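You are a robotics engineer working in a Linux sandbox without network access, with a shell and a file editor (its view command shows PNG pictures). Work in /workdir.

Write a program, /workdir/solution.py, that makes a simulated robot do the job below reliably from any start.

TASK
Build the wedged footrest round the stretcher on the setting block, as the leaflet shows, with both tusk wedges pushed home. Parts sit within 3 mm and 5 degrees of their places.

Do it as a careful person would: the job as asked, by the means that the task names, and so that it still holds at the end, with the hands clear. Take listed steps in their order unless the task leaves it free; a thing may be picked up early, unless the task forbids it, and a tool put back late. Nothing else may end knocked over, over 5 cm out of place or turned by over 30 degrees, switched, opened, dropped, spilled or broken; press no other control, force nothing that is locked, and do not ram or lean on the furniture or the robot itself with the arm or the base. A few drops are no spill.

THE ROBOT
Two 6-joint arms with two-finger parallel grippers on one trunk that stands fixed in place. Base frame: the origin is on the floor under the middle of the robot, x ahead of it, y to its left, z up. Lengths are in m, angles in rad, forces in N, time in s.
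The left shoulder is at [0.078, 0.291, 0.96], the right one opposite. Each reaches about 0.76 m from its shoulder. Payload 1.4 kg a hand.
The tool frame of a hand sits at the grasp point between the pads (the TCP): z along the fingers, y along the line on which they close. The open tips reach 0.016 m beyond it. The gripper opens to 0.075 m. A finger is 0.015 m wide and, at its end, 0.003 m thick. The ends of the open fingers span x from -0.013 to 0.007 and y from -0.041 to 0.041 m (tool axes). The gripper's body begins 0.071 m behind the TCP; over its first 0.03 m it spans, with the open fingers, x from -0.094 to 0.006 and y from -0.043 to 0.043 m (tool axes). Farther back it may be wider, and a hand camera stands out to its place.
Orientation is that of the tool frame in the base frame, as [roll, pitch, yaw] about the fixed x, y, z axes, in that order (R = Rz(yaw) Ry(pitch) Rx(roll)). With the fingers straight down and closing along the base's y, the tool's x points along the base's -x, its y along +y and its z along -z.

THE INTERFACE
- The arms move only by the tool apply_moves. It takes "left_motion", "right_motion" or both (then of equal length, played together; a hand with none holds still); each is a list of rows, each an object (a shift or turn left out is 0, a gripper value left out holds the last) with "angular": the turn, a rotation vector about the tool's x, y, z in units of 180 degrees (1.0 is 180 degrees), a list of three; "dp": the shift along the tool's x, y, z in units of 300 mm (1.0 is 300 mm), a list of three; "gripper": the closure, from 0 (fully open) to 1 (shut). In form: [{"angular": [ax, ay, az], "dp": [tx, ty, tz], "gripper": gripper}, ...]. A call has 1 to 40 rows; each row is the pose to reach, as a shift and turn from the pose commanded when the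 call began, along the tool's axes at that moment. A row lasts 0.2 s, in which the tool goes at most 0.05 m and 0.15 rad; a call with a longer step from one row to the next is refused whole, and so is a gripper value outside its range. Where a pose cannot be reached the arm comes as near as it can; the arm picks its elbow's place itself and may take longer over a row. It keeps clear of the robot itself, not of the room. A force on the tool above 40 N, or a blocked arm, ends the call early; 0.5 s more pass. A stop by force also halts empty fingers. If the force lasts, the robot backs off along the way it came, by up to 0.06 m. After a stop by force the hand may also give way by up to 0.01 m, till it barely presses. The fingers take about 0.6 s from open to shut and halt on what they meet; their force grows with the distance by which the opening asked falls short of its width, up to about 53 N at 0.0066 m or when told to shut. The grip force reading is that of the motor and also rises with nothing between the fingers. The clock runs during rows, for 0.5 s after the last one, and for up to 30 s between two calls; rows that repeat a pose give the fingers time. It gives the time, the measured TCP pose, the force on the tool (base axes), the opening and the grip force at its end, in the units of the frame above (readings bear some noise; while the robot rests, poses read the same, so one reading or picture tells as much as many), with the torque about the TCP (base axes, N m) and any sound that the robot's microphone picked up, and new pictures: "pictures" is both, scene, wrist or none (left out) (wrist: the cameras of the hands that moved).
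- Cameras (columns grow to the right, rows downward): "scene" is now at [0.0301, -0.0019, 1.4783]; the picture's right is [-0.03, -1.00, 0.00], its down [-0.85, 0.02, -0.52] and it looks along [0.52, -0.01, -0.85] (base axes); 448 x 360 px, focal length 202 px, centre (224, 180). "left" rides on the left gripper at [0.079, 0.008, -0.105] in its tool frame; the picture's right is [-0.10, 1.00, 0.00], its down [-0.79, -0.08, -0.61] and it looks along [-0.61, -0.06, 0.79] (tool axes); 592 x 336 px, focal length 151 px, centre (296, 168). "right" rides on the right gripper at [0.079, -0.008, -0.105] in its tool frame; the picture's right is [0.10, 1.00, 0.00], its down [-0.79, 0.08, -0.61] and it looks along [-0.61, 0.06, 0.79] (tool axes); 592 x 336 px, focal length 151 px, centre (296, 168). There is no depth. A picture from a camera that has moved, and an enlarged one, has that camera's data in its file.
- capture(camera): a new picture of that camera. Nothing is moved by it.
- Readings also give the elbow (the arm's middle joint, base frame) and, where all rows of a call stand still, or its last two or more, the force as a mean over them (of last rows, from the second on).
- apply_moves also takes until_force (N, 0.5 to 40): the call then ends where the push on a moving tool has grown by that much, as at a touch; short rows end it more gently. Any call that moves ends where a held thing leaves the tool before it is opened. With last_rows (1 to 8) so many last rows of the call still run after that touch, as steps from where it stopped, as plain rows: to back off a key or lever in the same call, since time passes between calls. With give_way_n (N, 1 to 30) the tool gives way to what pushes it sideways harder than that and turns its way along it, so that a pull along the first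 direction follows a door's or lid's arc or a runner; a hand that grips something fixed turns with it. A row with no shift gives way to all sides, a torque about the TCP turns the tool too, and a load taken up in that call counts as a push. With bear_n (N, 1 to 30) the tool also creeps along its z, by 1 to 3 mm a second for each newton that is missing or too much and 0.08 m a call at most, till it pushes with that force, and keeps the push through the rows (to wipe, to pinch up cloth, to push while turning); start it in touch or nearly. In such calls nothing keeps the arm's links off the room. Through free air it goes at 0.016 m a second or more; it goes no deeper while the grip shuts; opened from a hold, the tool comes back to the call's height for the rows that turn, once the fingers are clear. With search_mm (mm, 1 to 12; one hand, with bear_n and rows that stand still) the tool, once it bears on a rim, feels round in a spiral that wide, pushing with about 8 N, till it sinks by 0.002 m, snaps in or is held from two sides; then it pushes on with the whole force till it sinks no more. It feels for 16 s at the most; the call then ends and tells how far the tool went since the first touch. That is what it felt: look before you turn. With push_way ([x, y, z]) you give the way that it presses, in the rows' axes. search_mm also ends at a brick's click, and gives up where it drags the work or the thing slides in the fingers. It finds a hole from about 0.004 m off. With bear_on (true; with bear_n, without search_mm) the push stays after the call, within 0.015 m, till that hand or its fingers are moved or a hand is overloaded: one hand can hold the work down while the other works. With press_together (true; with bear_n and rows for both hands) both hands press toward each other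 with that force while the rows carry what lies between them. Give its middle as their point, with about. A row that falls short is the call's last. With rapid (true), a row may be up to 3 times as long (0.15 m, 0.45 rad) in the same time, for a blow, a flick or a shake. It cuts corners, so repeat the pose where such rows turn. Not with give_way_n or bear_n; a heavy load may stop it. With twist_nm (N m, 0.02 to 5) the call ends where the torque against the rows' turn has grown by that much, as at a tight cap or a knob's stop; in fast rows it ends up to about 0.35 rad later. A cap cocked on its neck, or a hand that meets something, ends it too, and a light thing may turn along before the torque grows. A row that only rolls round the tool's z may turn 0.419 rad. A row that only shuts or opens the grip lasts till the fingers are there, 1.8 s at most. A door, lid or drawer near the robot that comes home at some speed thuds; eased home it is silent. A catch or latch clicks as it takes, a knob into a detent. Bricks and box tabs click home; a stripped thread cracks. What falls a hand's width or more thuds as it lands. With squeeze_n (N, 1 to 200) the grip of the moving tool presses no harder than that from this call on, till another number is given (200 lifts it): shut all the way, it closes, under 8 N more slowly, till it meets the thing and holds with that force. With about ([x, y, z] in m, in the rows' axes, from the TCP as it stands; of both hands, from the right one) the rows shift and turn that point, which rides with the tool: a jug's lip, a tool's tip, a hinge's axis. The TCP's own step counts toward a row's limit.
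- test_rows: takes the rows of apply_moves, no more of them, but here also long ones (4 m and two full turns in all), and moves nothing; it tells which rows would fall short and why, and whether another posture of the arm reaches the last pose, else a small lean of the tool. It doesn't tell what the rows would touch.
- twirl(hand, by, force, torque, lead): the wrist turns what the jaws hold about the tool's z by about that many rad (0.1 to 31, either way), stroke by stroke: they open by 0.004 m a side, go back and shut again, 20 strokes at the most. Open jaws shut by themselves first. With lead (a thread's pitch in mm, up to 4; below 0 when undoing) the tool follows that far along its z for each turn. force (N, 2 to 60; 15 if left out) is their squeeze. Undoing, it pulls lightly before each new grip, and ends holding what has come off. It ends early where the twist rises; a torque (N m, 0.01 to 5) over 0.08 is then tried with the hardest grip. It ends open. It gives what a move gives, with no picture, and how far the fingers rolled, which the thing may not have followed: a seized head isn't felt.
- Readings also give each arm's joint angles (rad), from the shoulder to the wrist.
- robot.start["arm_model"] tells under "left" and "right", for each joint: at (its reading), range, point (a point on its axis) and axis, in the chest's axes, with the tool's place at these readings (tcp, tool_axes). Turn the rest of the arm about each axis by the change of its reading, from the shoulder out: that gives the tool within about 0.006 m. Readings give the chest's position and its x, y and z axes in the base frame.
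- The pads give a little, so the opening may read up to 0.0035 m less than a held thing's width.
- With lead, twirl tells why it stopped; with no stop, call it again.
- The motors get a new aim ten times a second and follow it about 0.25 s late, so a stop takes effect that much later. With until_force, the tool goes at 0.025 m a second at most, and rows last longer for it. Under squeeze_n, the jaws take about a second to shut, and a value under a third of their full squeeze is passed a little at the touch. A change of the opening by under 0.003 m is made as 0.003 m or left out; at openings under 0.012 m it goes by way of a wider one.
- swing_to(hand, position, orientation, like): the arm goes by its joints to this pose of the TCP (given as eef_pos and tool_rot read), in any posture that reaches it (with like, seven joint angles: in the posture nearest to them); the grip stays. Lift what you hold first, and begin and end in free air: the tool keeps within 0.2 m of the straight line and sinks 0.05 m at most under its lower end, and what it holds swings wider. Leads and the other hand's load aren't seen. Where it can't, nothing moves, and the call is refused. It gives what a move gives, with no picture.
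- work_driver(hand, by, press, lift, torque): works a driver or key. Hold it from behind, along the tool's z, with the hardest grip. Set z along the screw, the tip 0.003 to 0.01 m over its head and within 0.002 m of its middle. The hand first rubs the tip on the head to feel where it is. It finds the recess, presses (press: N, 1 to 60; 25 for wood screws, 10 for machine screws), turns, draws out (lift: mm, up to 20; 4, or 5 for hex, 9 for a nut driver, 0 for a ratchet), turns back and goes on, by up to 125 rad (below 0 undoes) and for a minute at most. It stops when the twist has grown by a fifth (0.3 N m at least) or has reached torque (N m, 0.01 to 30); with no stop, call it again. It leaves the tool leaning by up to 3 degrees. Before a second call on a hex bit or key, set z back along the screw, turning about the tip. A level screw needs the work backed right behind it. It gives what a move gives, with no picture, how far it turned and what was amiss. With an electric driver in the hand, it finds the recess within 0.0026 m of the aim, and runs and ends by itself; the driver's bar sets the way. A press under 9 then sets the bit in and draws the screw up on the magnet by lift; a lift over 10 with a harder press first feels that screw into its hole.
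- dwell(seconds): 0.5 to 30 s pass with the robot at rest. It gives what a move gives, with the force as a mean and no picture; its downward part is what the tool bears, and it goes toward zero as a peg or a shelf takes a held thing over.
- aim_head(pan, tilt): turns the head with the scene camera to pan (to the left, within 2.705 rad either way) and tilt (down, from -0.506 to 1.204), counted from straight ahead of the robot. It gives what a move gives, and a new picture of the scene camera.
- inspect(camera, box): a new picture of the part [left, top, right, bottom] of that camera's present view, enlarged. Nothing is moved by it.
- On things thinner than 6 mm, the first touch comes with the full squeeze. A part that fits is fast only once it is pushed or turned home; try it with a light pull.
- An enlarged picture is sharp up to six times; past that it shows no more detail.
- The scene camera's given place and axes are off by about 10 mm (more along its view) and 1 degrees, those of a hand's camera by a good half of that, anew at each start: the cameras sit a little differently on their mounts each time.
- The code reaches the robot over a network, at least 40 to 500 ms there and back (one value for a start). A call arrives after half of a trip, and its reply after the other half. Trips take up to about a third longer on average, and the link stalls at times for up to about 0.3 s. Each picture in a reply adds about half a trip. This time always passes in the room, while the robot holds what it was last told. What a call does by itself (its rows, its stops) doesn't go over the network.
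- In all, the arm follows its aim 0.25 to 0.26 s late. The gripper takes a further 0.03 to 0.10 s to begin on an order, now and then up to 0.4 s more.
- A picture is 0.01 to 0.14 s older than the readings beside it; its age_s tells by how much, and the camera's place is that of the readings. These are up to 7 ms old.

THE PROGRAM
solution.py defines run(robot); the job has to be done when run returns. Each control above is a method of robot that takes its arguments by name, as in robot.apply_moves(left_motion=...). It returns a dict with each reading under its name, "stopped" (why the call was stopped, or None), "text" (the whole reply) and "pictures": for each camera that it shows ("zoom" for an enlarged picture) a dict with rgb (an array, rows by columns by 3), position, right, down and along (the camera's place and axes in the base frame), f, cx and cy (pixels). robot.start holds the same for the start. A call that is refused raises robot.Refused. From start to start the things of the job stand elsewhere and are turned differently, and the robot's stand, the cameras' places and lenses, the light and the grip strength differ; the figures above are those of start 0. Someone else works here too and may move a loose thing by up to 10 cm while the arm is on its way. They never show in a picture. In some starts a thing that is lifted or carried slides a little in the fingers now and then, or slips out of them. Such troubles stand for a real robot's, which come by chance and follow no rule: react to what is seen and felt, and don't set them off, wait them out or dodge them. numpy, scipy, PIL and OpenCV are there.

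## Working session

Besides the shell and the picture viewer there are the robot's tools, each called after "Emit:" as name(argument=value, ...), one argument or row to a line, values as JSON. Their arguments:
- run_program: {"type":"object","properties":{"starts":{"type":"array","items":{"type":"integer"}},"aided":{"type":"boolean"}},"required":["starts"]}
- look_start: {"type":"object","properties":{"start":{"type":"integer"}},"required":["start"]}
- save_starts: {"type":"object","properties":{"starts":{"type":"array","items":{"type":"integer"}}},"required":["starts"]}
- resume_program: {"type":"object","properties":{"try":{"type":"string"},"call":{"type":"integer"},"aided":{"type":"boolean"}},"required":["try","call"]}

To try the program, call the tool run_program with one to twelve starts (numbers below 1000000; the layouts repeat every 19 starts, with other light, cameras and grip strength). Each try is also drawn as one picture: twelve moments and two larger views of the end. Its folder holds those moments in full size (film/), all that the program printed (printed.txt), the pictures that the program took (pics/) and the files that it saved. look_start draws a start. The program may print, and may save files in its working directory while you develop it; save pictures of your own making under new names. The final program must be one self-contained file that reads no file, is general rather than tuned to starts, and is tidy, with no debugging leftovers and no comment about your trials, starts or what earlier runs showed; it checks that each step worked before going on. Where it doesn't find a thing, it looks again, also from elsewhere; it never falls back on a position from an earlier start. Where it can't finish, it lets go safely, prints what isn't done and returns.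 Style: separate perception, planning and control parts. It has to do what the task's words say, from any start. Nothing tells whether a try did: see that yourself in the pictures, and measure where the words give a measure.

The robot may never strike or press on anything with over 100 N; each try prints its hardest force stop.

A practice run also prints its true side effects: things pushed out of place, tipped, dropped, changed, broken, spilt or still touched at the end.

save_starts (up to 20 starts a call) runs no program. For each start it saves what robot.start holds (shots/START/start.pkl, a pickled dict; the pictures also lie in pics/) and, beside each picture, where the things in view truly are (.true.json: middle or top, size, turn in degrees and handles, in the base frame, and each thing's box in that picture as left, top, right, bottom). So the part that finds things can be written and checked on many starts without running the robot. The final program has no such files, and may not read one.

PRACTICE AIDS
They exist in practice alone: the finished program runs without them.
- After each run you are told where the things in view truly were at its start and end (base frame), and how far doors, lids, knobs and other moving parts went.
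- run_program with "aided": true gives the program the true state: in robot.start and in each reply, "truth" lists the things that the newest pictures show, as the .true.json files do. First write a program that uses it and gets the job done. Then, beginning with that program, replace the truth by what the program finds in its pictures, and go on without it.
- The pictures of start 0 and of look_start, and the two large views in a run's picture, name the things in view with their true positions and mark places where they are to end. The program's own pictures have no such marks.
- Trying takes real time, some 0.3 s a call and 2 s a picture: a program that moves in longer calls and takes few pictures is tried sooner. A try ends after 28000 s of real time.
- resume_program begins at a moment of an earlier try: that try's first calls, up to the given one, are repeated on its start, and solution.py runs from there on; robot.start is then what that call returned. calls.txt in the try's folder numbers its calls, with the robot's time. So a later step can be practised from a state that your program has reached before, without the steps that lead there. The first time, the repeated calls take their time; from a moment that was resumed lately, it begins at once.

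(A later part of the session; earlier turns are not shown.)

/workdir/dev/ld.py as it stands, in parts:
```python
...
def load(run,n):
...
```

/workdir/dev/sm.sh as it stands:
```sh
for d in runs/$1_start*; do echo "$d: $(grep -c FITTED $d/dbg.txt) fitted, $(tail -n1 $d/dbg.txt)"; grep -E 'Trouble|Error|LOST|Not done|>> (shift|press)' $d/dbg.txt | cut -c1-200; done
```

Emit:
run_program(
  starts=[117,121,122,123,124,125,126,127],
  aided=true,
)

```text
start 117: the program ran to its end; ended at 1047 s after 576 calls; force stops 0; side effects: none; picture: runs/029_start117/film.png
truly, at the start (base frame, m): leg board middle [0.567, 0.029, 0.8], turned -94.0 degrees; tusk wedge middle [0.391, 0.024, 0.777], turned -82.0 degrees; notched rail middle [0.389, -0.435, 0.756], turned 59.0 degrees; tread board middle [0.481, 0.113, 0.749], turned -5.0 degrees; leg board middle [0.563, -0.381, 0.8], turned -80.0 degrees; tusk wedge middle [0.424, -0.198, 0.777], turned -82.0 degrees; notched rail middle [0.609, -0.158, 0.756], turned 101.0 degrees; tread board middle [0.5, 0.25, 0.749], turned 6.0 degrees; walnut peg middle [0.397, -0.019, 0.766], turned -82.0 degrees; walnut peg middle [0.404, -0.062, 0.766], turned -82.0 degrees; walnut peg middle [0.41, -0.106, 0.766], turned -82.0 degrees; walnut peg middle [0.416, -0.149, 0.766], turned -82.0 degrees; peg holder middle [0.407, -0.084, 0.749], turned -82.0 degrees; tenoned stretcher middle [0.551, -0.15, 0.799], turned -90.0 degrees
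truly, at the end (base frame, m): leg board middle [0.552, -0.049, 0.8], turned -91.0 degrees; tusk wedge middle [0.552, -0.031, 0.805], turned 89.0 degrees; notched rail middle [0.603, -0.15, 0.844], turned 89.0 degrees; tread board middle [0.586, -0.149, 0.869], turned 89.0 degrees; leg board middle [0.55, -0.249, 0.8], turned -90.0 degrees; tusk wedge middle [0.55, -0.267, 0.805], turned -90.0 degrees; notched rail middle [0.499, -0.149, 0.844], turned 89.0 degrees; tread board middle [0.517, -0.149, 0.869], turned -91.0 degrees; walnut peg middle [0.515, -0.249, 0.858], turned -147.0 degrees; walnut peg middle [0.585, -0.249, 0.858], turned -12.0 degrees; walnut peg middle [0.517, -0.049, 0.858], turned -34.0 degrees; star knob middle [0.446, -0.71, 0.752], turned 90.0 degrees

start 121: the program ran to its end; ended at 1060 s after 566 calls; force stops 0; side effects: none; picture: runs/029_start121/film.png
truly, at the start (base frame, m): leg board middle [0.452, 0.23, 0.8], turned -98.0 degrees; tusk wedge middle [0.382, -0.003, 0.777], turned -101.0 degrees; notched rail middle [0.446, -0.275, 0.756], turned 0.0 degrees; tread board middle [0.415, 0.344, 0.749], turned 20.0 degrees; leg board middle [0.555, -0.211, 0.8], turned -98.0 degrees; tusk wedge middle [0.339, -0.223, 0.777], turned -101.0 degrees; notched rail middle [0.519, -0.409, 0.756], turned 47.0 degrees; tread board middle [0.528, 0.113, 0.749], turned 5.0 degrees; walnut peg middle [0.374, -0.046, 0.766], turned -101.0 degrees; walnut peg middle [0.365, -0.089, 0.766], turned -101.0 degrees; walnut peg middle [0.357, -0.132, 0.766], turned -101.0 degrees; walnut peg middle [0.348, -0.175, 0.766], turned -101.0 degrees; peg holder middle [0.361, -0.11, 0.749], turned -101.0 degrees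; tenoned stretcher middle [0.501, 0.0, 0.799], turned -90.0 degrees
truly, at the end (base frame, m): leg board middle [0.501, 0.101, 0.8], turned -90.0 degrees; tusk wedge middle [0.501, 0.119, 0.805], turned 90.0 degrees; notched rail middle [0.449, 0.001, 0.844], turned 90.0 degrees; tread board middle [0.536, 0.0, 0.869], turned -90.0 degrees; leg board middle [0.501, -0.099, 0.8], turned -90.0 degrees; tusk wedge middle [0.501, -0.117, 0.805], turned -90.0 degrees; notched rail middle [0.553, 0.001, 0.844], turned 90.0 degrees; tread board middle [0.465, 0.0, 0.869], turned -90.0 degrees; walnut peg middle [0.536, -0.099, 0.858], turned -56.0 degrees; walnut peg middle [0.536, 0.101, 0.858], turned -99.0 degrees; walnut peg middle [0.466, 0.101, 0.858], turned -146.0 degrees; walnut peg middle [0.466, -0.099, 0.858], turned -57.0 degrees; star knob middle [0.396, -0.562, 0.752], turned 88.0 degrees; seat slat middle [0.449, -0.633, 0.75], turned 1.0 degrees; star knob middle [0.476, -0.56, 0.752], turned 90.0 degrees; seat slat middle [0.446, -0.704, 0.75], turned 0.0 degrees

start 122: the program ran to its end; ended at 976 s after 522 calls; force stops 0; side effects: none; picture: runs/029_start122/film.png
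truly, at the start (base frame, m): leg board middle [0.443, 0.186, 0.8], turned -100.0 degrees; tusk wedge middle [0.324, 0.057, 0.777], turned -88.0 degrees; notched rail middle [0.418, -0.244, 0.756], turned 9.0 degrees; tread board middle [0.423, 0.255, 0.749], turned 0.0 degrees; leg board middle [0.466, -0.184, 0.8], turned -91.0 degrees; tusk wedge middle [0.333, -0.166, 0.777], turned -88.0 degrees; notched rail middle [0.626, -0.427, 0.756], turned 86.0 degrees; tread board middle [0.414, 0.345, 0.749], turned -5.0 degrees; walnut peg middle [0.325, 0.014, 0.766], turned -88.0 degrees; walnut peg middle [0.327, -0.03, 0.766], turned -88.0 degrees; walnut peg middle [0.329, -0.074, 0.766], turned -88.0 degrees; walnut peg middle [0.331, -0.118, 0.766], turned -88.0 degrees; peg holder middle [0.328, -0.052, 0.749], turned -88.0 degrees; tenoned stretcher middle [0.501, 0.0, 0.799], turned -90.0 degrees
truly, at the end (base frame, m): leg board middle [0.5, 0.101, 0.8], turned -90.0 degrees; tusk wedge middle [0.5, 0.119, 0.805], turned 90.0 degrees; notched rail middle [0.553, 0.001, 0.844], turned 90.0 degrees; tread board middle [0.465, 0.0, 0.869], turned -90.0 degrees; leg board middle [0.501, -0.099, 0.8], turned -90.0 degrees; tusk wedge middle [0.501, -0.117, 0.805], turned -90.0 degrees; notched rail middle [0.448, 0.001, 0.844], turned -90.0 degrees; tread board middle [0.536, 0.001, 0.869], turned -90.0 degrees; walnut peg middle [0.536, 0.101, 0.858], turned -169.0 degrees; walnut peg middle [0.536, -0.099, 0.858], turned -140.0 degrees; walnut peg middle [0.465, 0.101, 0.858], turned -50.0 degrees; walnut peg middle [0.466, -0.099, 0.858], turned -79.0 degrees; star knob middle [0.396, -0.56, 0.752], turned 90.0 degrees; seat slat middle [0.449, -0.633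, 0.75], turned 1.0 degrees; star knob middle [0.476, -0.56, 0.752], turned 90.0 degrees; seat slat middle [0.446, -0.704, 0.75], turned 0.0 degrees

start 123: the program ran to its end; ended at 795 s after 520 calls; force stops 0; side effects: none; picture: runs/029_start123/film.png
truly, at the start (base frame, m): leg board middle [0.534, 0.109, 0.8], turned -105.0 degrees; tusk wedge middle [0.262, 0.001, 0.777], turned -64.0 degrees; notched rail middle [0.378, -0.371, 0.756], turned -12.0 degrees; tread board middle [0.403, 0.19, 0.749], turned 0.0 degrees; leg board middle [0.497, -0.28, 0.8], turned -98.0 degrees; tusk wedge middle [0.362, -0.2, 0.777], turned -64.0 degrees; notched rail middle [0.423, -0.528, 0.756], turned 21.0 degrees; tread board middle [0.475, 0.292, 0.749], turned -11.0 degrees; walnut peg middle [0.281, -0.038, 0.766], turned -64.0 degrees; walnut peg middle [0.301, -0.077, 0.766], turned -64.0 degrees; walnut peg middle [0.32, -0.117, 0.766], turned -64.0 degrees; walnut peg middle [0.34, -0.156, 0.766], turned -64.0 degrees; tenoned stretcher middle [0.451, -0.1, 0.799], turned -90.0 degrees; peg holder middle [0.311, -0.097, 0.749], turned -64.0 degrees; leaflet middle [0.737, -0.178, 0.873], turned -85.0 degrees
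truly, at the end (base frame, m): leg board middle [0.452, -0.001, 0.8], turned -90.0 degrees; tusk wedge middle [0.45, -0.218, 0.805], turned -90.0 degrees; notched rail middle [0.399, -0.1, 0.844], turned 89.0 degrees; tread board middle [0.487, -0.1, 0.869], turned 89.0 degrees; leg board middle [0.45, -0.2, 0.8], turned -90.0 degrees; tusk wedge middle [0.452, 0.017, 0.805], turned 90.0 degrees; notched rail middle [0.503, -0.101, 0.844], turned 90.0 degrees; tread board middle [0.416, -0.101, 0.869], turned -90.0 degrees; walnut peg middle [0.417, 0.0, 0.858], turned 36.0 degrees; walnut peg middle [0.415, -0.2, 0.858], turned 122.0 degrees; walnut peg middle [0.485, -0.201, 0.858], turned 169.0 degrees; walnut peg middle [0.487, -0.001, 0.858], turned -101.0 degrees; star knob middle [0.346, -0.66, 0.752], turned 90.0 degrees; star knob middle [0.426, -0.66, 0.752], turned 90.0 degrees; seat slat middle [0.399, -0.733, 0.75], turned 1.0 degrees; seat slat middle [0.396, -0.804, 0.75], turned 0.0 degrees

start 124: the program ran to its end; ended at 858 s after 527 calls; force stops 0; side effects: none; picture: runs/029_start124/film.png
truly, at the start (base frame, m): leg board middle [0.445, 0.198, 0.8], turned -90.0 degrees; tusk wedge middle [0.384, 0.122, 0.777], turned -117.0 degrees; notched rail middle [0.35, -0.309, 0.756], turned -9.0 degrees; tread board middle [0.376, 0.279, 0.749], turned -2.0 degrees; leg board middle [0.496, -0.204, 0.8], turned -94.0 degrees; tusk wedge middle [0.281, -0.077, 0.777], turned -117.0 degrees; notched rail middle [0.527, -0.419, 0.756], turned 160.0 degrees; tread board middle [0.443, 0.405, 0.749], turned -11.0 degrees; walnut peg middle [0.364, 0.084, 0.766], turned -117.0 degrees; walnut peg middle [0.344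, 0.045, 0.766], turned -117.0 degrees; walnut peg middle [0.324, 0.006, 0.766], turned -117.0 degrees; walnut peg middle [0.303, -0.034, 0.766], turned -117.0 degrees; peg holder middle [0.334, 0.025, 0.749], turned -117.0 degrees; tenoned stretcher middle [0.451, 0.0, 0.799], turned -90.0 degrees
truly, at the end (base frame, m): leg board middle [0.451, 0.101, 0.8], turned -90.0 degrees; tusk wedge middle [0.452, 0.119, 0.805], turned 90.0 degrees; notched rail middle [0.503, 0.001, 0.844], turned 90.0 degrees; tread board middle [0.416, 0.0, 0.869], turned -90.0 degrees; leg board middle [0.45, -0.099, 0.8], turned -90.0 degrees; tusk wedge middle [0.451, -0.117, 0.805], turned -90.0 degrees; notched rail middle [0.399, 0.001, 0.844], turned -90.0 degrees; tread board middle [0.486, 0.0, 0.869], turned -90.0 degrees; walnut peg middle [0.416, 0.101, 0.858], turned -58.0 degrees; walnut peg middle [0.416, -0.099, 0.858], turned 168.0 degrees; walnut peg middle [0.486, 0.101, 0.858], turned -124.0 degrees; walnut peg middle [0.485, -0.099, 0.858], turned -42.0 degrees; star knob middle [0.346, -0.56, 0.752], turned 90.0 degrees; seat slat middle [0.399, -0.633, 0.75], turned 1.0 degrees; star knob middle [0.426, -0.56, 0.752], turned 90.0 degrees; seat slat middle [0.396, -0.704, 0.75], turned 0.0 degrees

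start 125: the program ran to its end; ended at 945 s after 480 calls; force stops 0; side effects: none; picture: runs/029_start125/film.png
truly, at the start (base frame, m): leg board middle [0.371, 0.199, 0.8], turned -88.0 degrees; tusk wedge middle [0.385, 0.146, 0.777], turned -91.0 degrees; notched rail middle [0.514, -0.402, 0.756], turned 20.0 degrees; tread board middle [0.467, 0.332, 0.749], turned -10.0 degrees; leg board middle [0.41, -0.175, 0.8], turned -62.0 degrees; tusk wedge middle [0.381, -0.078, 0.777], turned -91.0 degrees; notched rail middle [0.409, -0.276, 0.756], turned 175.0 degrees; tread board middle [0.515, 0.433, 0.749], turned 179.0 degrees; walnut peg middle [0.384, 0.103, 0.766], turned -91.0 degrees; walnut peg middle [0.383, 0.059, 0.766], turned -91.0 degrees; walnut peg middle [0.383, 0.015, 0.766], turned -91.0 degrees; walnut peg middle [0.382, -0.029, 0.766], turned -91.0 degrees; peg holder middle [0.383, 0.037, 0.749], turned -91.0 degrees; tenoned stretcher middle [0.501, 0.05, 0.799], turned -90.0 degrees
truly, at the end (base frame, m): leg board middle [0.501, 0.15, 0.8], turned -90.0 degrees; tusk wedge middle [0.501, 0.168, 0.805], turned 90.0 degrees; notched rail middle [0.553, 0.051, 0.844], turned 90.0 degrees; tread board middle [0.536, 0.05, 0.869], turned -90.0 degrees; leg board middle [0.501, -0.049, 0.8], turned -90.0 degrees; tusk wedge middle [0.501, -0.067, 0.805], turned -90.0 degrees; notched rail middle [0.449, 0.051, 0.844], turned -90.0 degrees; tread board middle [0.467, 0.05, 0.869], turned 90.0 degrees; walnut peg middle [0.466, 0.15, 0.858], turned 13.0 degrees; walnut peg middle [0.466, -0.049, 0.858], turned -102.0 degrees; walnut peg middle [0.536, 0.151, 0.858], turned -101.0 degrees; walnut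 peg middle [0.536, -0.05, 0.858], turned -39.0 degrees; star knob middle [0.396, -0.51, 0.752], turned 90.0 degrees; seat slat middle [0.449, -0.583, 0.75], turned 1.0 degrees; seat slat middle [0.446, -0.654, 0.75], turned 0.0 degrees; star knob middle [0.476, -0.51, 0.752], turned 90.0 degrees

start 126: the program ran to its end; ended at 898 s after 520 calls; force stops 0; side effects: none; picture: runs/029_start126/film.png
truly, at the start (base frame, m): leg board middle [0.654, 0.177, 0.8], turned -86.0 degrees; tusk wedge middle [0.389, 0.174, 0.777], turned -93.0 degrees; notched rail middle [0.465, -0.028, 0.756], turned -91.0 degrees; tread board middle [0.491, 0.293, 0.749], turned 0.0 degrees; leg board middle [0.555, -0.235, 0.8], turned -52.0 degrees; tusk wedge middle [0.377, -0.049, 0.777], turned -93.0 degrees; notched rail middle [0.479, -0.382, 0.756], turned -153.0 degrees; tread board middle [0.562, 0.37, 0.749], turned 0.0 degrees; walnut peg middle [0.387, 0.131, 0.766], turned -93.0 degrees; walnut peg middle [0.385, 0.087, 0.766], turned -93.0 degrees; walnut peg middle [0.382, 0.043, 0.766], turned -93.0 degrees; walnut peg middle [0.38, -0.001, 0.766], turned -93.0 degrees; peg holder middle [0.383, 0.065, 0.749], turned -93.0 degrees; tenoned stretcher middle [0.551, 0.0, 0.799], turned -90.0 degrees
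truly, at the end (base frame, m): leg board middle [0.55, 0.101, 0.8], turned -89.0 degrees; tusk wedge middle [0.55, 0.119, 0.805], turned 91.0 degrees; notched rail middle [0.603, 0.002, 0.844], turned -89.0 degrees; tread board middle [0.516, 0.0, 0.869], turned -89.0 degrees; leg board middle [0.552, -0.099, 0.8], turned -89.0 degrees; tusk wedge middle [0.553, -0.117, 0.805], turned -89.0 degrees; notched rail middle [0.499, 0.001, 0.844], turned -89.0 degrees; tread board middle [0.586, 0.001, 0.869], turned -89.0 degrees; walnut peg middle [0.587, -0.098, 0.858], turned -100.0 degrees; walnut peg middle [0.585, 0.102, 0.858], turned -123.0 degrees; walnut peg middle [0.517, -0.099, 0.858], turned -52.0 degrees; walnut peg middle [0.515, 0.101, 0.858], turned -78.0 degrees; star knob middle [0.446, -0.56, 0.752], turned 90.0 degrees; seat slat middle [0.499, -0.633, 0.75], turned 1.0 degrees; star knob middle [0.526, -0.56, 0.752], turned 90.0 degrees

start 127: the program ran to its end; ended at 803 s after 486 calls; force stops 0; side effects: none; picture: runs/029_start127/film.png
truly, at the start (base frame, m): leg board middle [0.423, 0.247, 0.8], turned -76.0 degrees; tusk wedge middle [0.335, 0.138, 0.777], turned -70.0 degrees; notched rail middle [0.415, -0.243, 0.756], turned -8.0 degrees; tread board middle [0.446, 0.322, 0.749], turned 0.0 degrees; leg board middle [0.555, -0.164, 0.8], turned -74.0 degrees; tusk wedge middle [0.412, -0.073, 0.777], turned -70.0 degrees; notched rail middle [0.495, -0.322, 0.756], turned 180.0 degrees; tread board middle [0.453, 0.441, 0.749], turned -9.0 degrees; walnut peg middle [0.349, 0.097, 0.766], turned -70.0 degrees; walnut peg middle [0.365, 0.056, 0.766], turned -70.0 degrees; walnut peg middle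 [0.38, 0.014, 0.766], turned -70.0 degrees; walnut peg middle [0.395, -0.027, 0.766], turned -70.0 degrees; peg holder middle [0.372, 0.035, 0.749], turned -70.0 degrees; tenoned stretcher middle [0.501, 0.05, 0.799], turned -90.0 degrees
truly, at the end (base frame, m): leg board middle [0.501, 0.151, 0.8], turned -90.0 degrees; tusk wedge middle [0.502, -0.067, 0.805], turned -90.0 degrees; notched rail middle [0.45, 0.051, 0.844], turned 90.0 degrees; tread board middle [0.467, 0.051, 0.869], turned -90.0 degrees; leg board middle [0.502, -0.049, 0.8], turned -90.0 degrees; tusk wedge middle [0.501, 0.169, 0.805], turned 90.0 degrees; notched rail middle [0.553, 0.051, 0.844], turned -90.0 degrees; tread board middle [0.536, 0.05, 0.869], turned -90.0 degrees; walnut peg middle [0.537, -0.049, 0.858], turned -79.0 degrees; walnut peg middle [0.536, 0.151, 0.858], turned -87.0 degrees; walnut peg middle [0.467, -0.049, 0.858], turned -46.0 degrees; walnut peg middle [0.466, 0.151, 0.858], turned -34.0 degrees; star knob middle [0.396, -0.51, 0.752], turned 90.0 degrees; seat slat middle [0.449, -0.583, 0.75], turned 1.0 degrees; seat slat middle [0.446, -0.654, 0.75], turned 0.0 degrees; star knob middle [0.476, -0.51, 0.752], turned 90.0 degrees
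```

```bash
cd /workdir; bash dev/sm.sh 029; grep -c 'STOP\|stopped' runs/029_start117/calls.txt; cat runs/029_start117/printed.txt | head
```

```text
runs/029_start117: 11 fitted, END 576 1379
[25] >> shift rail 
[171] >> shift wedge 
[265] >> shift rail 
runs/029_start121: 11 fitted, END 566 1386
[25] >> shift leg 
[47] >> shift tread 
[47] >> shift tread 
Trouble: the tread can't be got out of the way
[58] >> shift tread 
[62] look l hand[-0.5  0.2 -0.4 -0.   0.2 -0. ] str:0.84/179 leg:1.00/22 tre:0.65/23 | tre[12.9  0.2  0.   0.   0.   3.1] LOST ['tread'] (1.4s)
Trouble: the tread is not where it was
[80] >> shift tread 
runs/029_start122: 11 fitted, END 522 1261
[160] >> press  right 
Trouble: the fingers do not get down to the rail
runs/029_start123: 11 fitted, END 520 1059
[25] >> shift peg holder 
[168] >> shift wedge 
runs/029_start124: 11 fitted, END 527 1144
[25] >> shift peg holder 
Trouble: stopped in row 7 (left hand): the held thing left the tool; the commanded pose is now the measured one
Trouble: stopped in row 5 (left hand): the held thing left the tool; the commanded pose is now the measured one
runs/029_start125: 11 fitted, END 480 1209
[402] look l hand[-1.2  0.3  0.9 -0.  -0.  -0. ] str:1.00/32 peg:1.00/55 leg:0.92/55 rai:0.97/57 tre:0.43/63 leg:0.99/96 tre:1.00/138 peg:1.00/6 peg:1.00/4 wed:1.00/20 | tre[ 97.1 -44.    0.    0.    
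Trouble: the tread is not where it was
runs/029_start126: 11 fitted, END 520 1298
[166] >> press  right 
[224] >> shift rail 
[224] >> shift rail 
Trouble: there is no way to bring a rail to its place
[235] >> shift rail 
[235] >> shift rail 
Trouble: there is no way to bring a rail to its place
[244] >> shift rail 
[244] >> shift rail 
runs/029_start127: 11 fitted, END 486 1061
[25] >> shift peg holder 
0
```

```bash
cd /workdir; grep -v ' move ' runs/029_start121/dbg.txt | sed -n '3,48p' | cut -c1-230; echo; grep -B12 -A6 'get down' runs/029_start122/dbg.txt | cut -c1-200
```

```text
[15] map None
[17] look l hand[-3.2  5.9  5.7 -0.3  2.3 -5.9] leg:0.93/58 tre:1.00/74 tre:0.87/26 |   (2.2s)
[19] look l hand[-1.3 -0.5  1.1 -0.4  0.  -0.5] str:0.99/57 peg:0.92/78 leg:0.99/74 rai:1.00/60 tre:1.00/76 leg:0.98/88 rai:0.98/58 tre:0.87/54 wed:0.79/13 wed:0.93/20 |   (1.7s)
[22] look r hand[-3.8  5.  10.9 -1.9 -1.1  2.5] peg:1.00/35 rai:0.99/83 leg:0.94/71 rai:1.00/64 |   (1.9s)
[24] look r hand[-2.7  0.6 -1.3  0.  -0.6  0.4] str:0.99/60 peg:1.00/72 leg:1.00/131 rai:1.00/50 tre:0.99/58 leg:0.96/53 rai:0.87/54 tre:0.88/38 wed:0.95/14 wed:1.00/7 |   (1.2s)
[25] found s(498,4,-90) p(359,-106,-101) l(451,236,82) r(515,-406,47) t(414,351,20) l(552,-207,82) r(443,-272,-0) t(525,117,5)
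[25] >> shift leg 
[27] look l hand[-0.3  1.2  0.4 -0.   0.2  0. ] str:1.00/153 peg:0.95/47 leg:0.98/177 tre:1.00/131 leg:1.00/25 tre:1.00/127 wed:1.00/5 |   (1.1s)
[29] look l hand[-0.1  0.6 -0.  -0.1  0.   0.1] str:1.00/159 peg:1.00/47 leg:1.00/183 rai:0.75/4 tre:1.00/129 leg:0.95/36 tre:1.00/127 wed:0.80/5 |   (0.9s)
[33] opening 0 [0.0196]
[36] look l hand[ 0.  -0.6 -0.2  0.   0.1 -0.1] str:0.97/144 peg:0.98/72 leg:0.94/181 rai:1.00/3 tre:0.99/96 leg:0.95/126 rai:0.85/9 tre:0.99/108 peg:1.00/8 wed:0.98/34 |   (1.9s)
[36] >> deliver 
[36] >> stand left 
[38] look l hand[-0.3 -1.2 -0.1 -0.1  0.  -0.2] str:0.99/128 leg:0.99/181 tre:0.97/115 tre:1.00/133 |   (1.2s)
[40] look l hand[-0.4  0.2 -0.  -0.1  0.   0. ] str:0.97/135 leg:0.97/186 tre:1.00/134 tre:1.00/155 |   (0.9s)
[44] opening 0.0276 [0.0276]
[47] look l hand[ 0.2  0.4 -0.1 -0.  -0.1  0. ] str:0.98/133 leg:0.98/182 tre:1.00/148 tre:1.00/169 |   (0.7s)
[47] >> shift tread 
[47] >> shift tread 
Trouble: the tread can't be got out of the way
[47] >> take_stock
[47] >> retire left
[48] opening 0.0336 [0.0334]
[49] >> retire right
[58] map None
[58] found s(499,4,-90) p(358,-106,-101) l(453,260,112) r(515,-406,47) t(414,350,20) l(552,-207,82) r(442,-271,-0) t(526,117,5)
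[58] >> shift tread 
[60] look l hand[ 1.   0.6  0.5  0.  -0.   0.1] str:0.95/96 leg:0.99/61 tre:1.00/75 |   (1.0s)
[62] look l hand[-0.5  0.2 -0.4 -0.   0.2 -0. ] str:0.84/179 leg:1.00/22 tre:0.65/23 | tre[12.9  0.2  0.   0.   0.   3.1] LOST ['tread'] (1.4s)
Trouble: the tread is not where it was
[62] >> take_stock
[62] >> retire left
[63] opening 0.0734 [0.0735]
[66] >> retire right
[75] map None
[75] >> seek tread
[75] contest tread 11 [414.52   1.  ] kind 0 [583. 184. 753.] tilt 4 (1s)
[78] look l hand[-0.2  0.1 -0.1  0.1  0.   0.1] str:1.00/67 peg:1.00/32 leg:1.00/12 rai:1.00/2 leg:0.91/46 wed:1.00/16 |   (1.0s)
[80] contest tread 5 [955.45   0.99] kind 0 [586. 186. 747.] tilt 0 (1s)
   sought tread tumbled False None [[415, 344, 749, 20.0, 0], [588, 181, 749, 7.0, 0]]
[80] found s(499,4,-90) p(357,-106,-102) l(453,260,112) r(515,-406,47) t(414,350,20) l(552,-207,82) r(442,-271,-0) t(586,186,7)
[80] >> shift tread 
[82] look l hand[ 0.1  0.   0.5  0.  -0.  -0. ] tre:1.00/92 | tre[-1.5 -0.4  0.   0.   0.  -0.1]  (1.1s)
[84] look l hand[-0.4  0.1 -0.4 -0.1 -0.1  0. ] str:0.89/138 leg:1.00/88 tre:1.00/90 |   (1.1s)
[88] opening 0 [0.0576]
[93] look l hand[ 0.1 -0.3 -0.4 -0.1 -0.   0. ] leg:0.91/49 tre:1.00/118 |   (0.9s)

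[254]   move r err[-0.2 -0.  -6.6 -0.2  0.6  0. ] lag[ 0.1  0.   4.   0.1 -0.3 -0. ]
[255]   move r err[-0.2 -0.3 -4.1 -0.3  0.7 -0. ] lag[ 0.2  0.2  6.4  0.2 -0.8 -0. ]
[257] look r hand[-0.1  0.2  0.  -0.1  0.   0. ] str:1.00/202 peg:1.00/22 leg:0.98/543 tre:1.00/9 leg:0.98/298 rai:1.00/259 tre:0.96/32 peg:1.00/2 wed:1.00/12 wed:1.00/12 |   (2.1s)
[257] FITTED rail 0 1 [ 0.3 -0.1  0.1] 0.5 655s 
[257] plan rail [ 645. -420.  756.] ('right', array([ 4., -0.,  9.]), 'tilt', 30, 'yaw', -93, 91, 'lean', 0, 1, 'drop', 0) (0.1s)
[259] look r hand[ 0.  -0.  -0.3  0.   0.1  0. ] rai:0.96/126 | rai[-1.4  0.1  0.   0.   0.  -0.1]  (1.2s)
[260]   move r err[-0.9  1.8 -1.8  0.1  0.4  0.2] lag[ 0.5 -1.1  1.1 -0.  -0.2 -0.1]
[261] look r hand[-0.9 -0.3 -0.2  0.   0.  -0. ] rai:1.00/136 |   (1.2s)
[262]   move r err[ 2.4 -0.1  2.7  0.1 -0.3  0.1] lag[-0.9 -1.1 -0.5 -0.1 -0.1 -0.2]
[263]   move r err[ 0.4  0.4 -2.3  0.   0.1 -0.1] lag[-1.1 -1.3  0.8 -0.1 -0.2 -0.1]
[264]   move r err[-3.4 -2.3 -4.5 -0.2  0.4 -0.1] lag[ 0.9  0.1  3.5  0.  -0.4 -0.1]
[265]   move r err[ 3.2  1.   6.7 -0.1 -0.7 -0.1] lag[-1.  -0.5 -0.5  0.1  0.  -0.1]
Trouble: the fingers do not get down to the rail
[265] >> take_stock
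[265] >> retire left
[265] >> retire right
[266] opening 0.0323 [0.0322]
[267]   move r err[ 1.4  0.8 -0.9  0.   0.1  0.1] lag[-0.8 -0.5  0.6 -0.  -0.1 -0.1]
[268]   move r err[-0.8 -1.6 -2.4 -0.   0.3 -0. ] lag[-0.3  0.5  2.  -0.  -0.2 -0.1]
```

```bash
cd /workdir; grep -E 'Trouble|contest|sought|>> (stand_up|shift|seek)|plan' runs/029_start124/dbg.txt | cut -c1-200; echo;  grep -E 'found|plan|Trouble|>> (shift|deliver)' runs/029_start126/dbg.txt | cut -c1-250
```

```text
[25] >> shift peg holder 
[48] plan leg [437. 187. 800.] ('left', array([ 0.,  1., 46.]), 'tilt', 10, 'yaw', 0, 0, 'lean', 0, 1, 'drop', 0) (0.1s)
[75] plan leg [ 487. -218.  800.] ('right', array([ 0.,  1., 46.]), 'tilt', 10, 'yaw', -4, 0, 'lean', 0, 1, 'drop', 0) (0.0s)
[127] plan wedge [ 303. -101.  777.] ('right', array([10., -0., 29.]), 'tilt', 50, 'yaw', 82, 90, 'lean', 0, 1, 'drop', 0) (0.5s)
[185] plan wedge [332. 122. 777.] ('left', array([ 4.,  0., 32.]), 'tilt', 0, 'yaw', -96, 90, 'lean', 0, 1, 'drop', 0) (0.1s)
[221] plan rail [ 340. -322.  756.] ('right', array([ 4., -0.,  9.]), 'tilt', 30, 'yaw', -9, 90, 'lean', 0, 1, 'drop', 0) (0.2s)
[255] plan rail [ 517. -431.  756.] ('right', array([ 1., -0., 10.]), 'tilt', 10, 'yaw', -20, 90, 'lean', 0, 1, 'drop', 0) (0.1s)
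[286] plan peg [309. -51. 765.] ('right', array([-1., -2., 22.]), 'tilt', 19, 'yaw', -38, 15, 'lean', 0, 1, 'drop', 0) (0.8s)
[320] plan peg [315.  -8. 766.] ('left', array([-1., -3., 22.]), 'tilt', 19, 'yaw', -23, -45, 'lean', 0, 1, 'drop', 0) (0.3s)
[351] plan peg [320.  37. 766.] ('right', array([ 1.,  1., 22.]), 'tilt', 10, 'yaw', 112, 15, 'lean', 0, 1, 'drop', 0) (0.2s)
[382] plan peg [324.  79. 766.] ('left', array([-1.,  1., 22.]), 'tilt', 9, 'yaw', -127, -90, 'lean', 0, 1, 'drop', 0) (0.1s)
[414] plan tread [434. 392. 749.] ('left', array([ 4., -0., 10.]), 'tilt', 30, 'yaw', -12, -90, 'lean', 0, 1, 'drop', 0) (0.3s)
[443] plan tread [367. 267. 749.] ('left', array([ 3., -0., 11.]), 'tilt', 20, 'yaw', -2, -90, 'lean', 0, 1, 'drop', 0) (0.1s)
Trouble: stopped in row 7 (left hand): the held thing left the tool; the commanded pose is now the measured one
[465] >> seek tread
[465] contest tread 8 [556.54   0.99] kind 0 [368. 268. 749.] tilt 1 (1s)
[470] contest tread 5 [953.69   0.99] kind 0 [368. 267. 749.] tilt 1 (1s)
   sought tread tumbled False None [[377, 279, 749, -1.0, 0], [486, 0, 869, -90.0, 0]]
[470] plan tread [368. 267. 749.] ('left', array([ 3., -0., 11.]), 'tilt', 20, 'yaw', -1, -90, 'lean', 0, 1, 'drop', 0) (0.1s)
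Trouble: stopped in row 5 (left hand): the held thing left the tool; the commanded pose is now the measured one
[493] >> seek tread
[493] contest tread 8 [514.64   0.98] kind 0 [365. 255. 750.] tilt 1 (1s)
[498] contest tread 5 [953.42   0.99] kind 0 [366. 255. 749.] tilt 1 (1s)
   sought tread tumbled False None [[375, 266, 749, -3.0, 0], [486, 0, 869, -90.0, 0]]
[498] plan tread [366. 255. 749.] ('left', array([ 3., -0., 11.]), 'tilt', 20, 'yaw', -4, -90, 'lean', 0, 1, 'drop', 0) (0.1s)

[25] found s(548,9,-89) p(381,73,-92) l(649,187,94) r(464,-20,89) t(555,380,0) l(556,-227,128) r(480,-374,28) t(486,303,0)
[25] plan leg [649. 187. 800.] ('left', array([ 0.,  5., 44.]), 'tilt', 40, 'yaw', 4, 1, 'lean', 0, 1, 'drop', 0) (0.1s)
[55] plan leg [ 555. -227.  800.] ('right', array([ 0.,  4., 45.]), 'tilt', 30, 'yaw', 38, 1, 'lean', 0, 1, 'drop', 0) (0.0s)
[107] plan wedge [375. -42. 777.] ('right', array([10., -0., 29.]), 'tilt', 51, 'yaw', 90, 90, 'lean', 0, 1, 'drop', 0) (0.2s)
[186] plan wedge [384. 183. 777.] ('left', array([ 7.,  0., 32.]), 'tilt', -20, 'yaw', -92, 91, 'lean', 0, 1, 'drop', 0) (0.0s)
[224] >> shift rail 
[224] >> shift rail 
Trouble: there is no way to bring a rail to its place
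[235] found s(549,11,-89) p(378,73,-93) r(463,-20,89) t(556,381,0) r(480,-375,27) t(485,303,0)
[235] >> shift rail 
[235] >> shift rail 
Trouble: there is no way to bring a rail to its place
[244] found s(549,11,-89) p(378,73,-93) r(463,-20,89) t(556,381,0) r(480,-375,27) t(485,303,0)
[244] >> shift rail 
[244] >> shift rail 
[244] plan rail [463. -20. 756.] ('left', array([26., -0.,  7.]), 'tilt', 50, 'yaw', -91, -89, 'lean', 9, 1, 'drop', 0) (39.2s)
[281] plan rail [ 480. -375.  756.] ('right', array([-4.,  0.,  9.]), 'tilt', 30, 'yaw', 27, 91, 'lean', 0, 1, 'drop', 0) (0.1s)
[332] plan peg [382. 139. 766.] ('right', array([-0., -5., 20.]), 'tilt', 39, 'yaw', -3, 1, 'lean', 0, 1, 'drop', 0) (0.3s)
[363] plan peg [379.  95. 766.] ('left', array([-1., -5., 20.]), 'tilt', 39, 'yaw', -18, -44, 'lean', 0, 1, 'drop', 0) (0.5s)
[396] plan peg [377.  51. 766.] ('right', array([-1., -2., 22.]), 'tilt', 19, 'yaw', -33, 16, 'lean', 0, 1, 'drop', 0) (0.1s)
[426] plan peg [374.   7. 765.] ('left', array([-1., -2., 22.]), 'tilt', 19, 'yaw', -33, -29, 'lean', 0, 1, 'drop', 0) (0.0s)
[460] plan tread [555. 378. 749.] ('left', array([-46.,   0.,   8.]), 'tilt', 50, 'yaw', 0, -89, 'lean', 4, 1, 'drop', 0) (0.4s)
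[490] plan tread [485. 302. 749.] ('left', array([-5.,  0.,  9.]), 'tilt', 40, 'yaw', 1, -89, 'lean', 0, 1, 'drop', 0) (0.1s)
```

```bash
cd /workdir; sed -n '/^\[443\] plan/,/^\[508\]/p' runs/029_start124/dbg.txt | cut -c1-190; python3 - <<'E'
import pickle
L=pickle.load(open('/workdir/runs/029_start124/log.pkl','rb'))
for i,l in enumerate(L):
    r=l['r']
    if 420<i<510 and 'left_grip_width' in r and r['left_grip_width']<0.06: print(i,l['name'],r['clock'],r['left_eef_pos'],r['left_grip_width'],r['left_grasp_force'],r.get('stopped'),[x for x in r['text'].split('\n') if 'sound' in x or 'thud' in x])
E
```

```text
[443] plan tread [367. 267. 749.] ('left', array([ 3., -0., 11.]), 'tilt', 20, 'yaw', -2, -90, 'lean', 0, 1, 'drop', 0) (0.1s)
[445] look l hand[-0.5 -0.4 -0.1 -0.   0.1 -0.1] str:0.90/59 peg:0.99/115 leg:0.91/129 rai:0.95/25 tre:0.94/54 leg:1.00/15 rai:0.96/89 tre:1.00/99 peg:1.00/9 wed:0.91/22 |   (0.8s)
[446]   move l err[ 2.3 -0.1  2.  -0.2 -0.3 -0.2] lag[-1.4  0.1 -1.2  0.1  0.2  0.1]
[447] look l hand[-0.4 -0.2 -0.2 -0.2  0.   0. ] str:0.92/62 peg:1.00/127 leg:0.86/92 leg:0.94/39 rai:1.00/34 tre:1.00/117 wed:0.95/15 |   (0.7s)
[448]   move l err[-0.6 -0.6  0.7 -0.2  0.3 -0.2] lag[-1.   0.4 -1.6  0.2  0.1  0.2]
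[449]   move l err[ 0.9  0.4 -0.7  0.1 -0.2  0.3] lag[-1.5  0.1 -1.2  0.1  0.2  0. ]
[450] opening 0 [0.0577]
Trouble: stopped in row 7 (left hand): the held thing left the tool; the commanded pose is now the measured one
[451] >> take_stock
[451] >> retire left
[452] opening 0 [0.0]
[453]   move l err[-2.3 -0.4 -3.1  0.   0.3 -0.1] lag[ 1.4  0.3  1.9 -0.  -0.2  0. ]
[454]   move l err[ 0.2 -0.1 -0.5  0.2  0.2  0. ] lag[ 1.3  0.3  2.2 -0.1 -0.3  0. ]
[456] >> retire right
[465] map None
[465] >> seek tread
[465] contest tread 8 [556.54   0.99] kind 0 [368. 268. 749.] tilt 1 (1s)
[468] look l hand[-0.1  0.3 -0.   0.1  0.  -0. ] peg:1.00/21 |   (0.6s)
[470] contest tread 5 [953.69   0.99] kind 0 [368. 267. 749.] tilt 1 (1s)
   sought tread tumbled False None [[377, 279, 749, -1.0, 0], [486, 0, 869, -90.0, 0]]
[470] found s(442,-11,-90) p(315,13,-97) t(368,267,179)
[470] plan tread [368. 267. 749.] ('left', array([ 3., -0., 11.]), 'tilt', 20, 'yaw', -1, -90, 'lean', 0, 1, 'drop', 0) (0.1s)
[472] look l hand[ 0.4  0.   0.1 -0.1 -0.   0.1] str:0.97/59 peg:0.96/112 leg:0.96/133 rai:0.96/26 tre:1.00/65 leg:1.00/11 rai:0.98/84 tre:1.00/98 peg:1.00/8 wed:1.00/22 |   (0.7s)
[473]   move l err[ 0.4 -0.9  1.1 -0.2 -0.2 -0.1] lag[-0.2  0.5 -0.6  0.1  0.1  0. ]
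[474] look l hand[-0.   0.3 -0.4 -0.   0.   0.1] str:0.93/61 peg:0.99/120 leg:0.87/93 leg:1.00/34 rai:1.00/31 tre:1.00/123 wed:1.00/15 |   (0.8s)
[475]   move l err[ 0.8  0.6  0.3 -0.2 -0.3  0.3] lag[-0.7  0.2 -0.8  0.3  0.3 -0.2]
[476]   move l err[-0.5 -0.6 -0.6  0.5  0.3 -0.4] lag[-0.4  0.6 -0.5 -0.   0.1  0.1]
[477] opening 0 [0.0573]
[478]   move l err[-0.6 -0.2 -2.5  0.1  0.5 -0.1] lag[ 0.4  0.1  1.5 -0.1 -0.3  0. ]
Trouble: stopped in row 5 (left hand): the held thing left the tool; the commanded pose is now the measured one
[479] >> take_stock
[479] >> retire left
[480] opening 0 [0.0]
[481]   move l err[-1.1 -0.  -2.   0.   0.3  0.1] lag[ 0.7  0.   1.2 -0.  -0.2 -0. ]
[482]   move l err[-1.  -0.2 -1.7  0.   0.2  0.1] lag[ 1.3  0.1  2.3 -0.  -0.3 -0.1]
[484] >> retire right
[493] map None
[493] >> seek tread
[493] contest tread 8 [514.64   0.98] kind 0 [365. 255. 750.] tilt 1 (1s)
[496] look l hand[-0.1  0.1 -0.   0.   0.  -0. ] peg:1.00/21 |   (0.6s)
[498] contest tread 5 [953.42   0.99] kind 0 [366. 255. 749.] tilt 1 (1s)
   sought tread tumbled False None [[375, 266, 749, -3.0, 0], [486, 0, 869, -90.0, 0]]
[498] found s(442,-11,-90) p(315,14,-97) t(366,255,176)
[498] plan tread [366. 255. 749.] ('left', array([ 3., -0., 11.]), 'tilt', 20, 'yaw', -4, -90, 'lean', 0, 1, 'drop', 0) (0.1s)
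[500] look l hand[ 0.1  0.1  0.  -0.1  0.1  0. ] str:0.97/62 peg:0.99/122 leg:0.95/124 rai:0.93/23 tre:1.00/56 leg:0.96/21 rai:0.99/97 tre:1.00/99 peg:1.00/11 wed:0.95/21 |   (0.7s)
[501]   move l err[-0.1  0.2  1.4 -0.1 -0.1 -0.3] lag[ 0.1 -0.1 -0.9  0.1  0.1  0.2]
[502] look l hand[-0.4  0.1  0.2 -0.   0.1 -0. ] str:0.96/43 peg:1.00/134 leg:0.93/84 leg:0.98/47 rai:1.00/37 tre:0.99/105 wed:1.00/5 | tre[98.5 16.3  0.   0.   0.   0.1]  (1.5s)
[503]   move l err[ 0.6 -0.3 -0.1  0.5 -0.1 -0.1] lag[-0.3  0.1 -0.8 -0.2  0.2  0.3]
[504]   move l err[-0.   0.4 -0.9 -0.3  0.2  0.4] lag[-0.3 -0.2 -0.3 -0.1  0.   0. ]
[505] opening 0 [0.0573]
[506]   move l err[-1.7  0.6 -3.6  0.1  0.5  0.1] lag[ 1.  -0.4  2.2 -0.  -0.3 -0. ]
[507]   move l err[ 0.1  0.1 -0.4 -0.1  0.3 -0. ] lag[ 1.  -0.4  2.4  0.  -0.5 -0. ]
[508] look l hand[ 0.  -0.1 -0.1  0.   0.  -0. ] str:0.91/65 leg:0.97/179 rai:1.00/12 tre:0.99/149 leg:1.00/26 rai:0.99/65 tre:1.00/130 peg:1.00/14 peg:1.00/2 wed:0.87/21 |   (0.9s)
421 apply_moves 683.0 [0.4387, 0.4063, 0.7589] 0.0573 52.3 None []
422 apply_moves 685.2 [0.4376, 0.4058, 0.7851] 0.0573 51.7 None []
423 apply_moves 687.3 [0.4408, 0.4068, 0.9044] 0.0573 52.1 None []
425 apply_moves 692.3 [0.4869, 0.0024, 0.9267] 0.0573 52.2 None []
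427 apply_moves 694.4 [0.4864, 0.0007, 0.9045] 0.0573 52.0 None []
428 apply_moves 696.6 [0.4863, -0.0014, 0.903] 0.0573 51.6 None []
431 apply_moves 699.2 [0.488, -0.0006, 0.9055] 0.0573 52.0 None []
432 apply_moves 701.3 [0.4873, 0.0003, 0.9015] 0.0573 52.1 None []
433 apply_moves 703.4 [0.4859, -0.0025, 0.9005] 0.0573 52.2 None []
434 apply_moves 705.4 [0.4872, 0.0, 0.9021] 0.0573 52.0 None []
435 apply_moves 707.4 [0.4862, -0.0001, 0.8999] 0.0573 52.0 None []
436 apply_moves 710.2 [0.4858, 0.0006, 0.8866] 0.0573 51.5 None []
437 apply_moves 712.8 [0.4863, 0.0002, 0.8832] 0.0573 51.7 None []
438 apply_moves 713.9 [0.4864, 0.0007, 0.8834] 0.0573 51.8 None []
450 apply_moves 731.0 [0.3749, 0.2801, 0.7586] 0.0577 52.0 None []
451 apply_moves 733.7 [0.3795, 0.2797, 0.7907] 0.0 40.3 stopped in row 7 (left hand): the held thing left the tool; the commanded pose is now the measured one []
452 apply_moves 734.7 [0.3795, 0.2797, 0.7908] 0.0 39.7 None []
453 apply_moves 736.7 [0.3775, 0.2793, 0.8176] 0.0 39.9 None []
454 apply_moves 738.5 [0.3808, 0.2796, 0.904] 0.0 39.8 None []
455 swing_to 739.4 [0.3813, 0.2802, 0.9049] 0.0 40.1 None []
456 apply_moves 742.4 [0.1494, 0.5509, 0.9992] 0.0 40.4 None []
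477 apply_moves 774.6 [0.3743, 0.2781, 0.759] 0.0573 52.1 None []
478 apply_moves 776.6 [0.374, 0.2779, 0.7864] 0.0573 52.0 None []
479 apply_moves 778.0 [0.3776, 0.2782, 0.8694] 0.0 0.0 stopped in row 5 (left hand): the held thing left the tool; the commanded pose is now the measured one []
480 apply_moves 779.0 [0.3776, 0.2782, 0.8691] 0.0 32.1 None []
481 apply_moves 780.8 [0.3768, 0.2782, 0.897] 0.0 31.7 None []
482 apply_moves 782.0 [0.3771, 0.2781, 0.9173] 0.0 31.6 None []
483 swing_to 782.9 [0.3783, 0.2782, 0.9186] 0.0 32.0 None []
484 apply_moves 785.7 [0.1501, 0.5519, 0.9976] 0.0 31.8 None []
505 apply_moves 821.9 [0.4715, 0.2818, 0.7587] 0.0573 52.8 None []
506 apply_moves 823.9 [0.47, 0.2825, 0.785] 0.0573 51.7 None []
507 apply_moves 825.9 [0.4727, 0.2821, 0.9043] 0.0573 52.0 None []
509 apply_moves 831.1 [0.4148, 0.0008, 0.9283] 0.0573 52.2 None []
```

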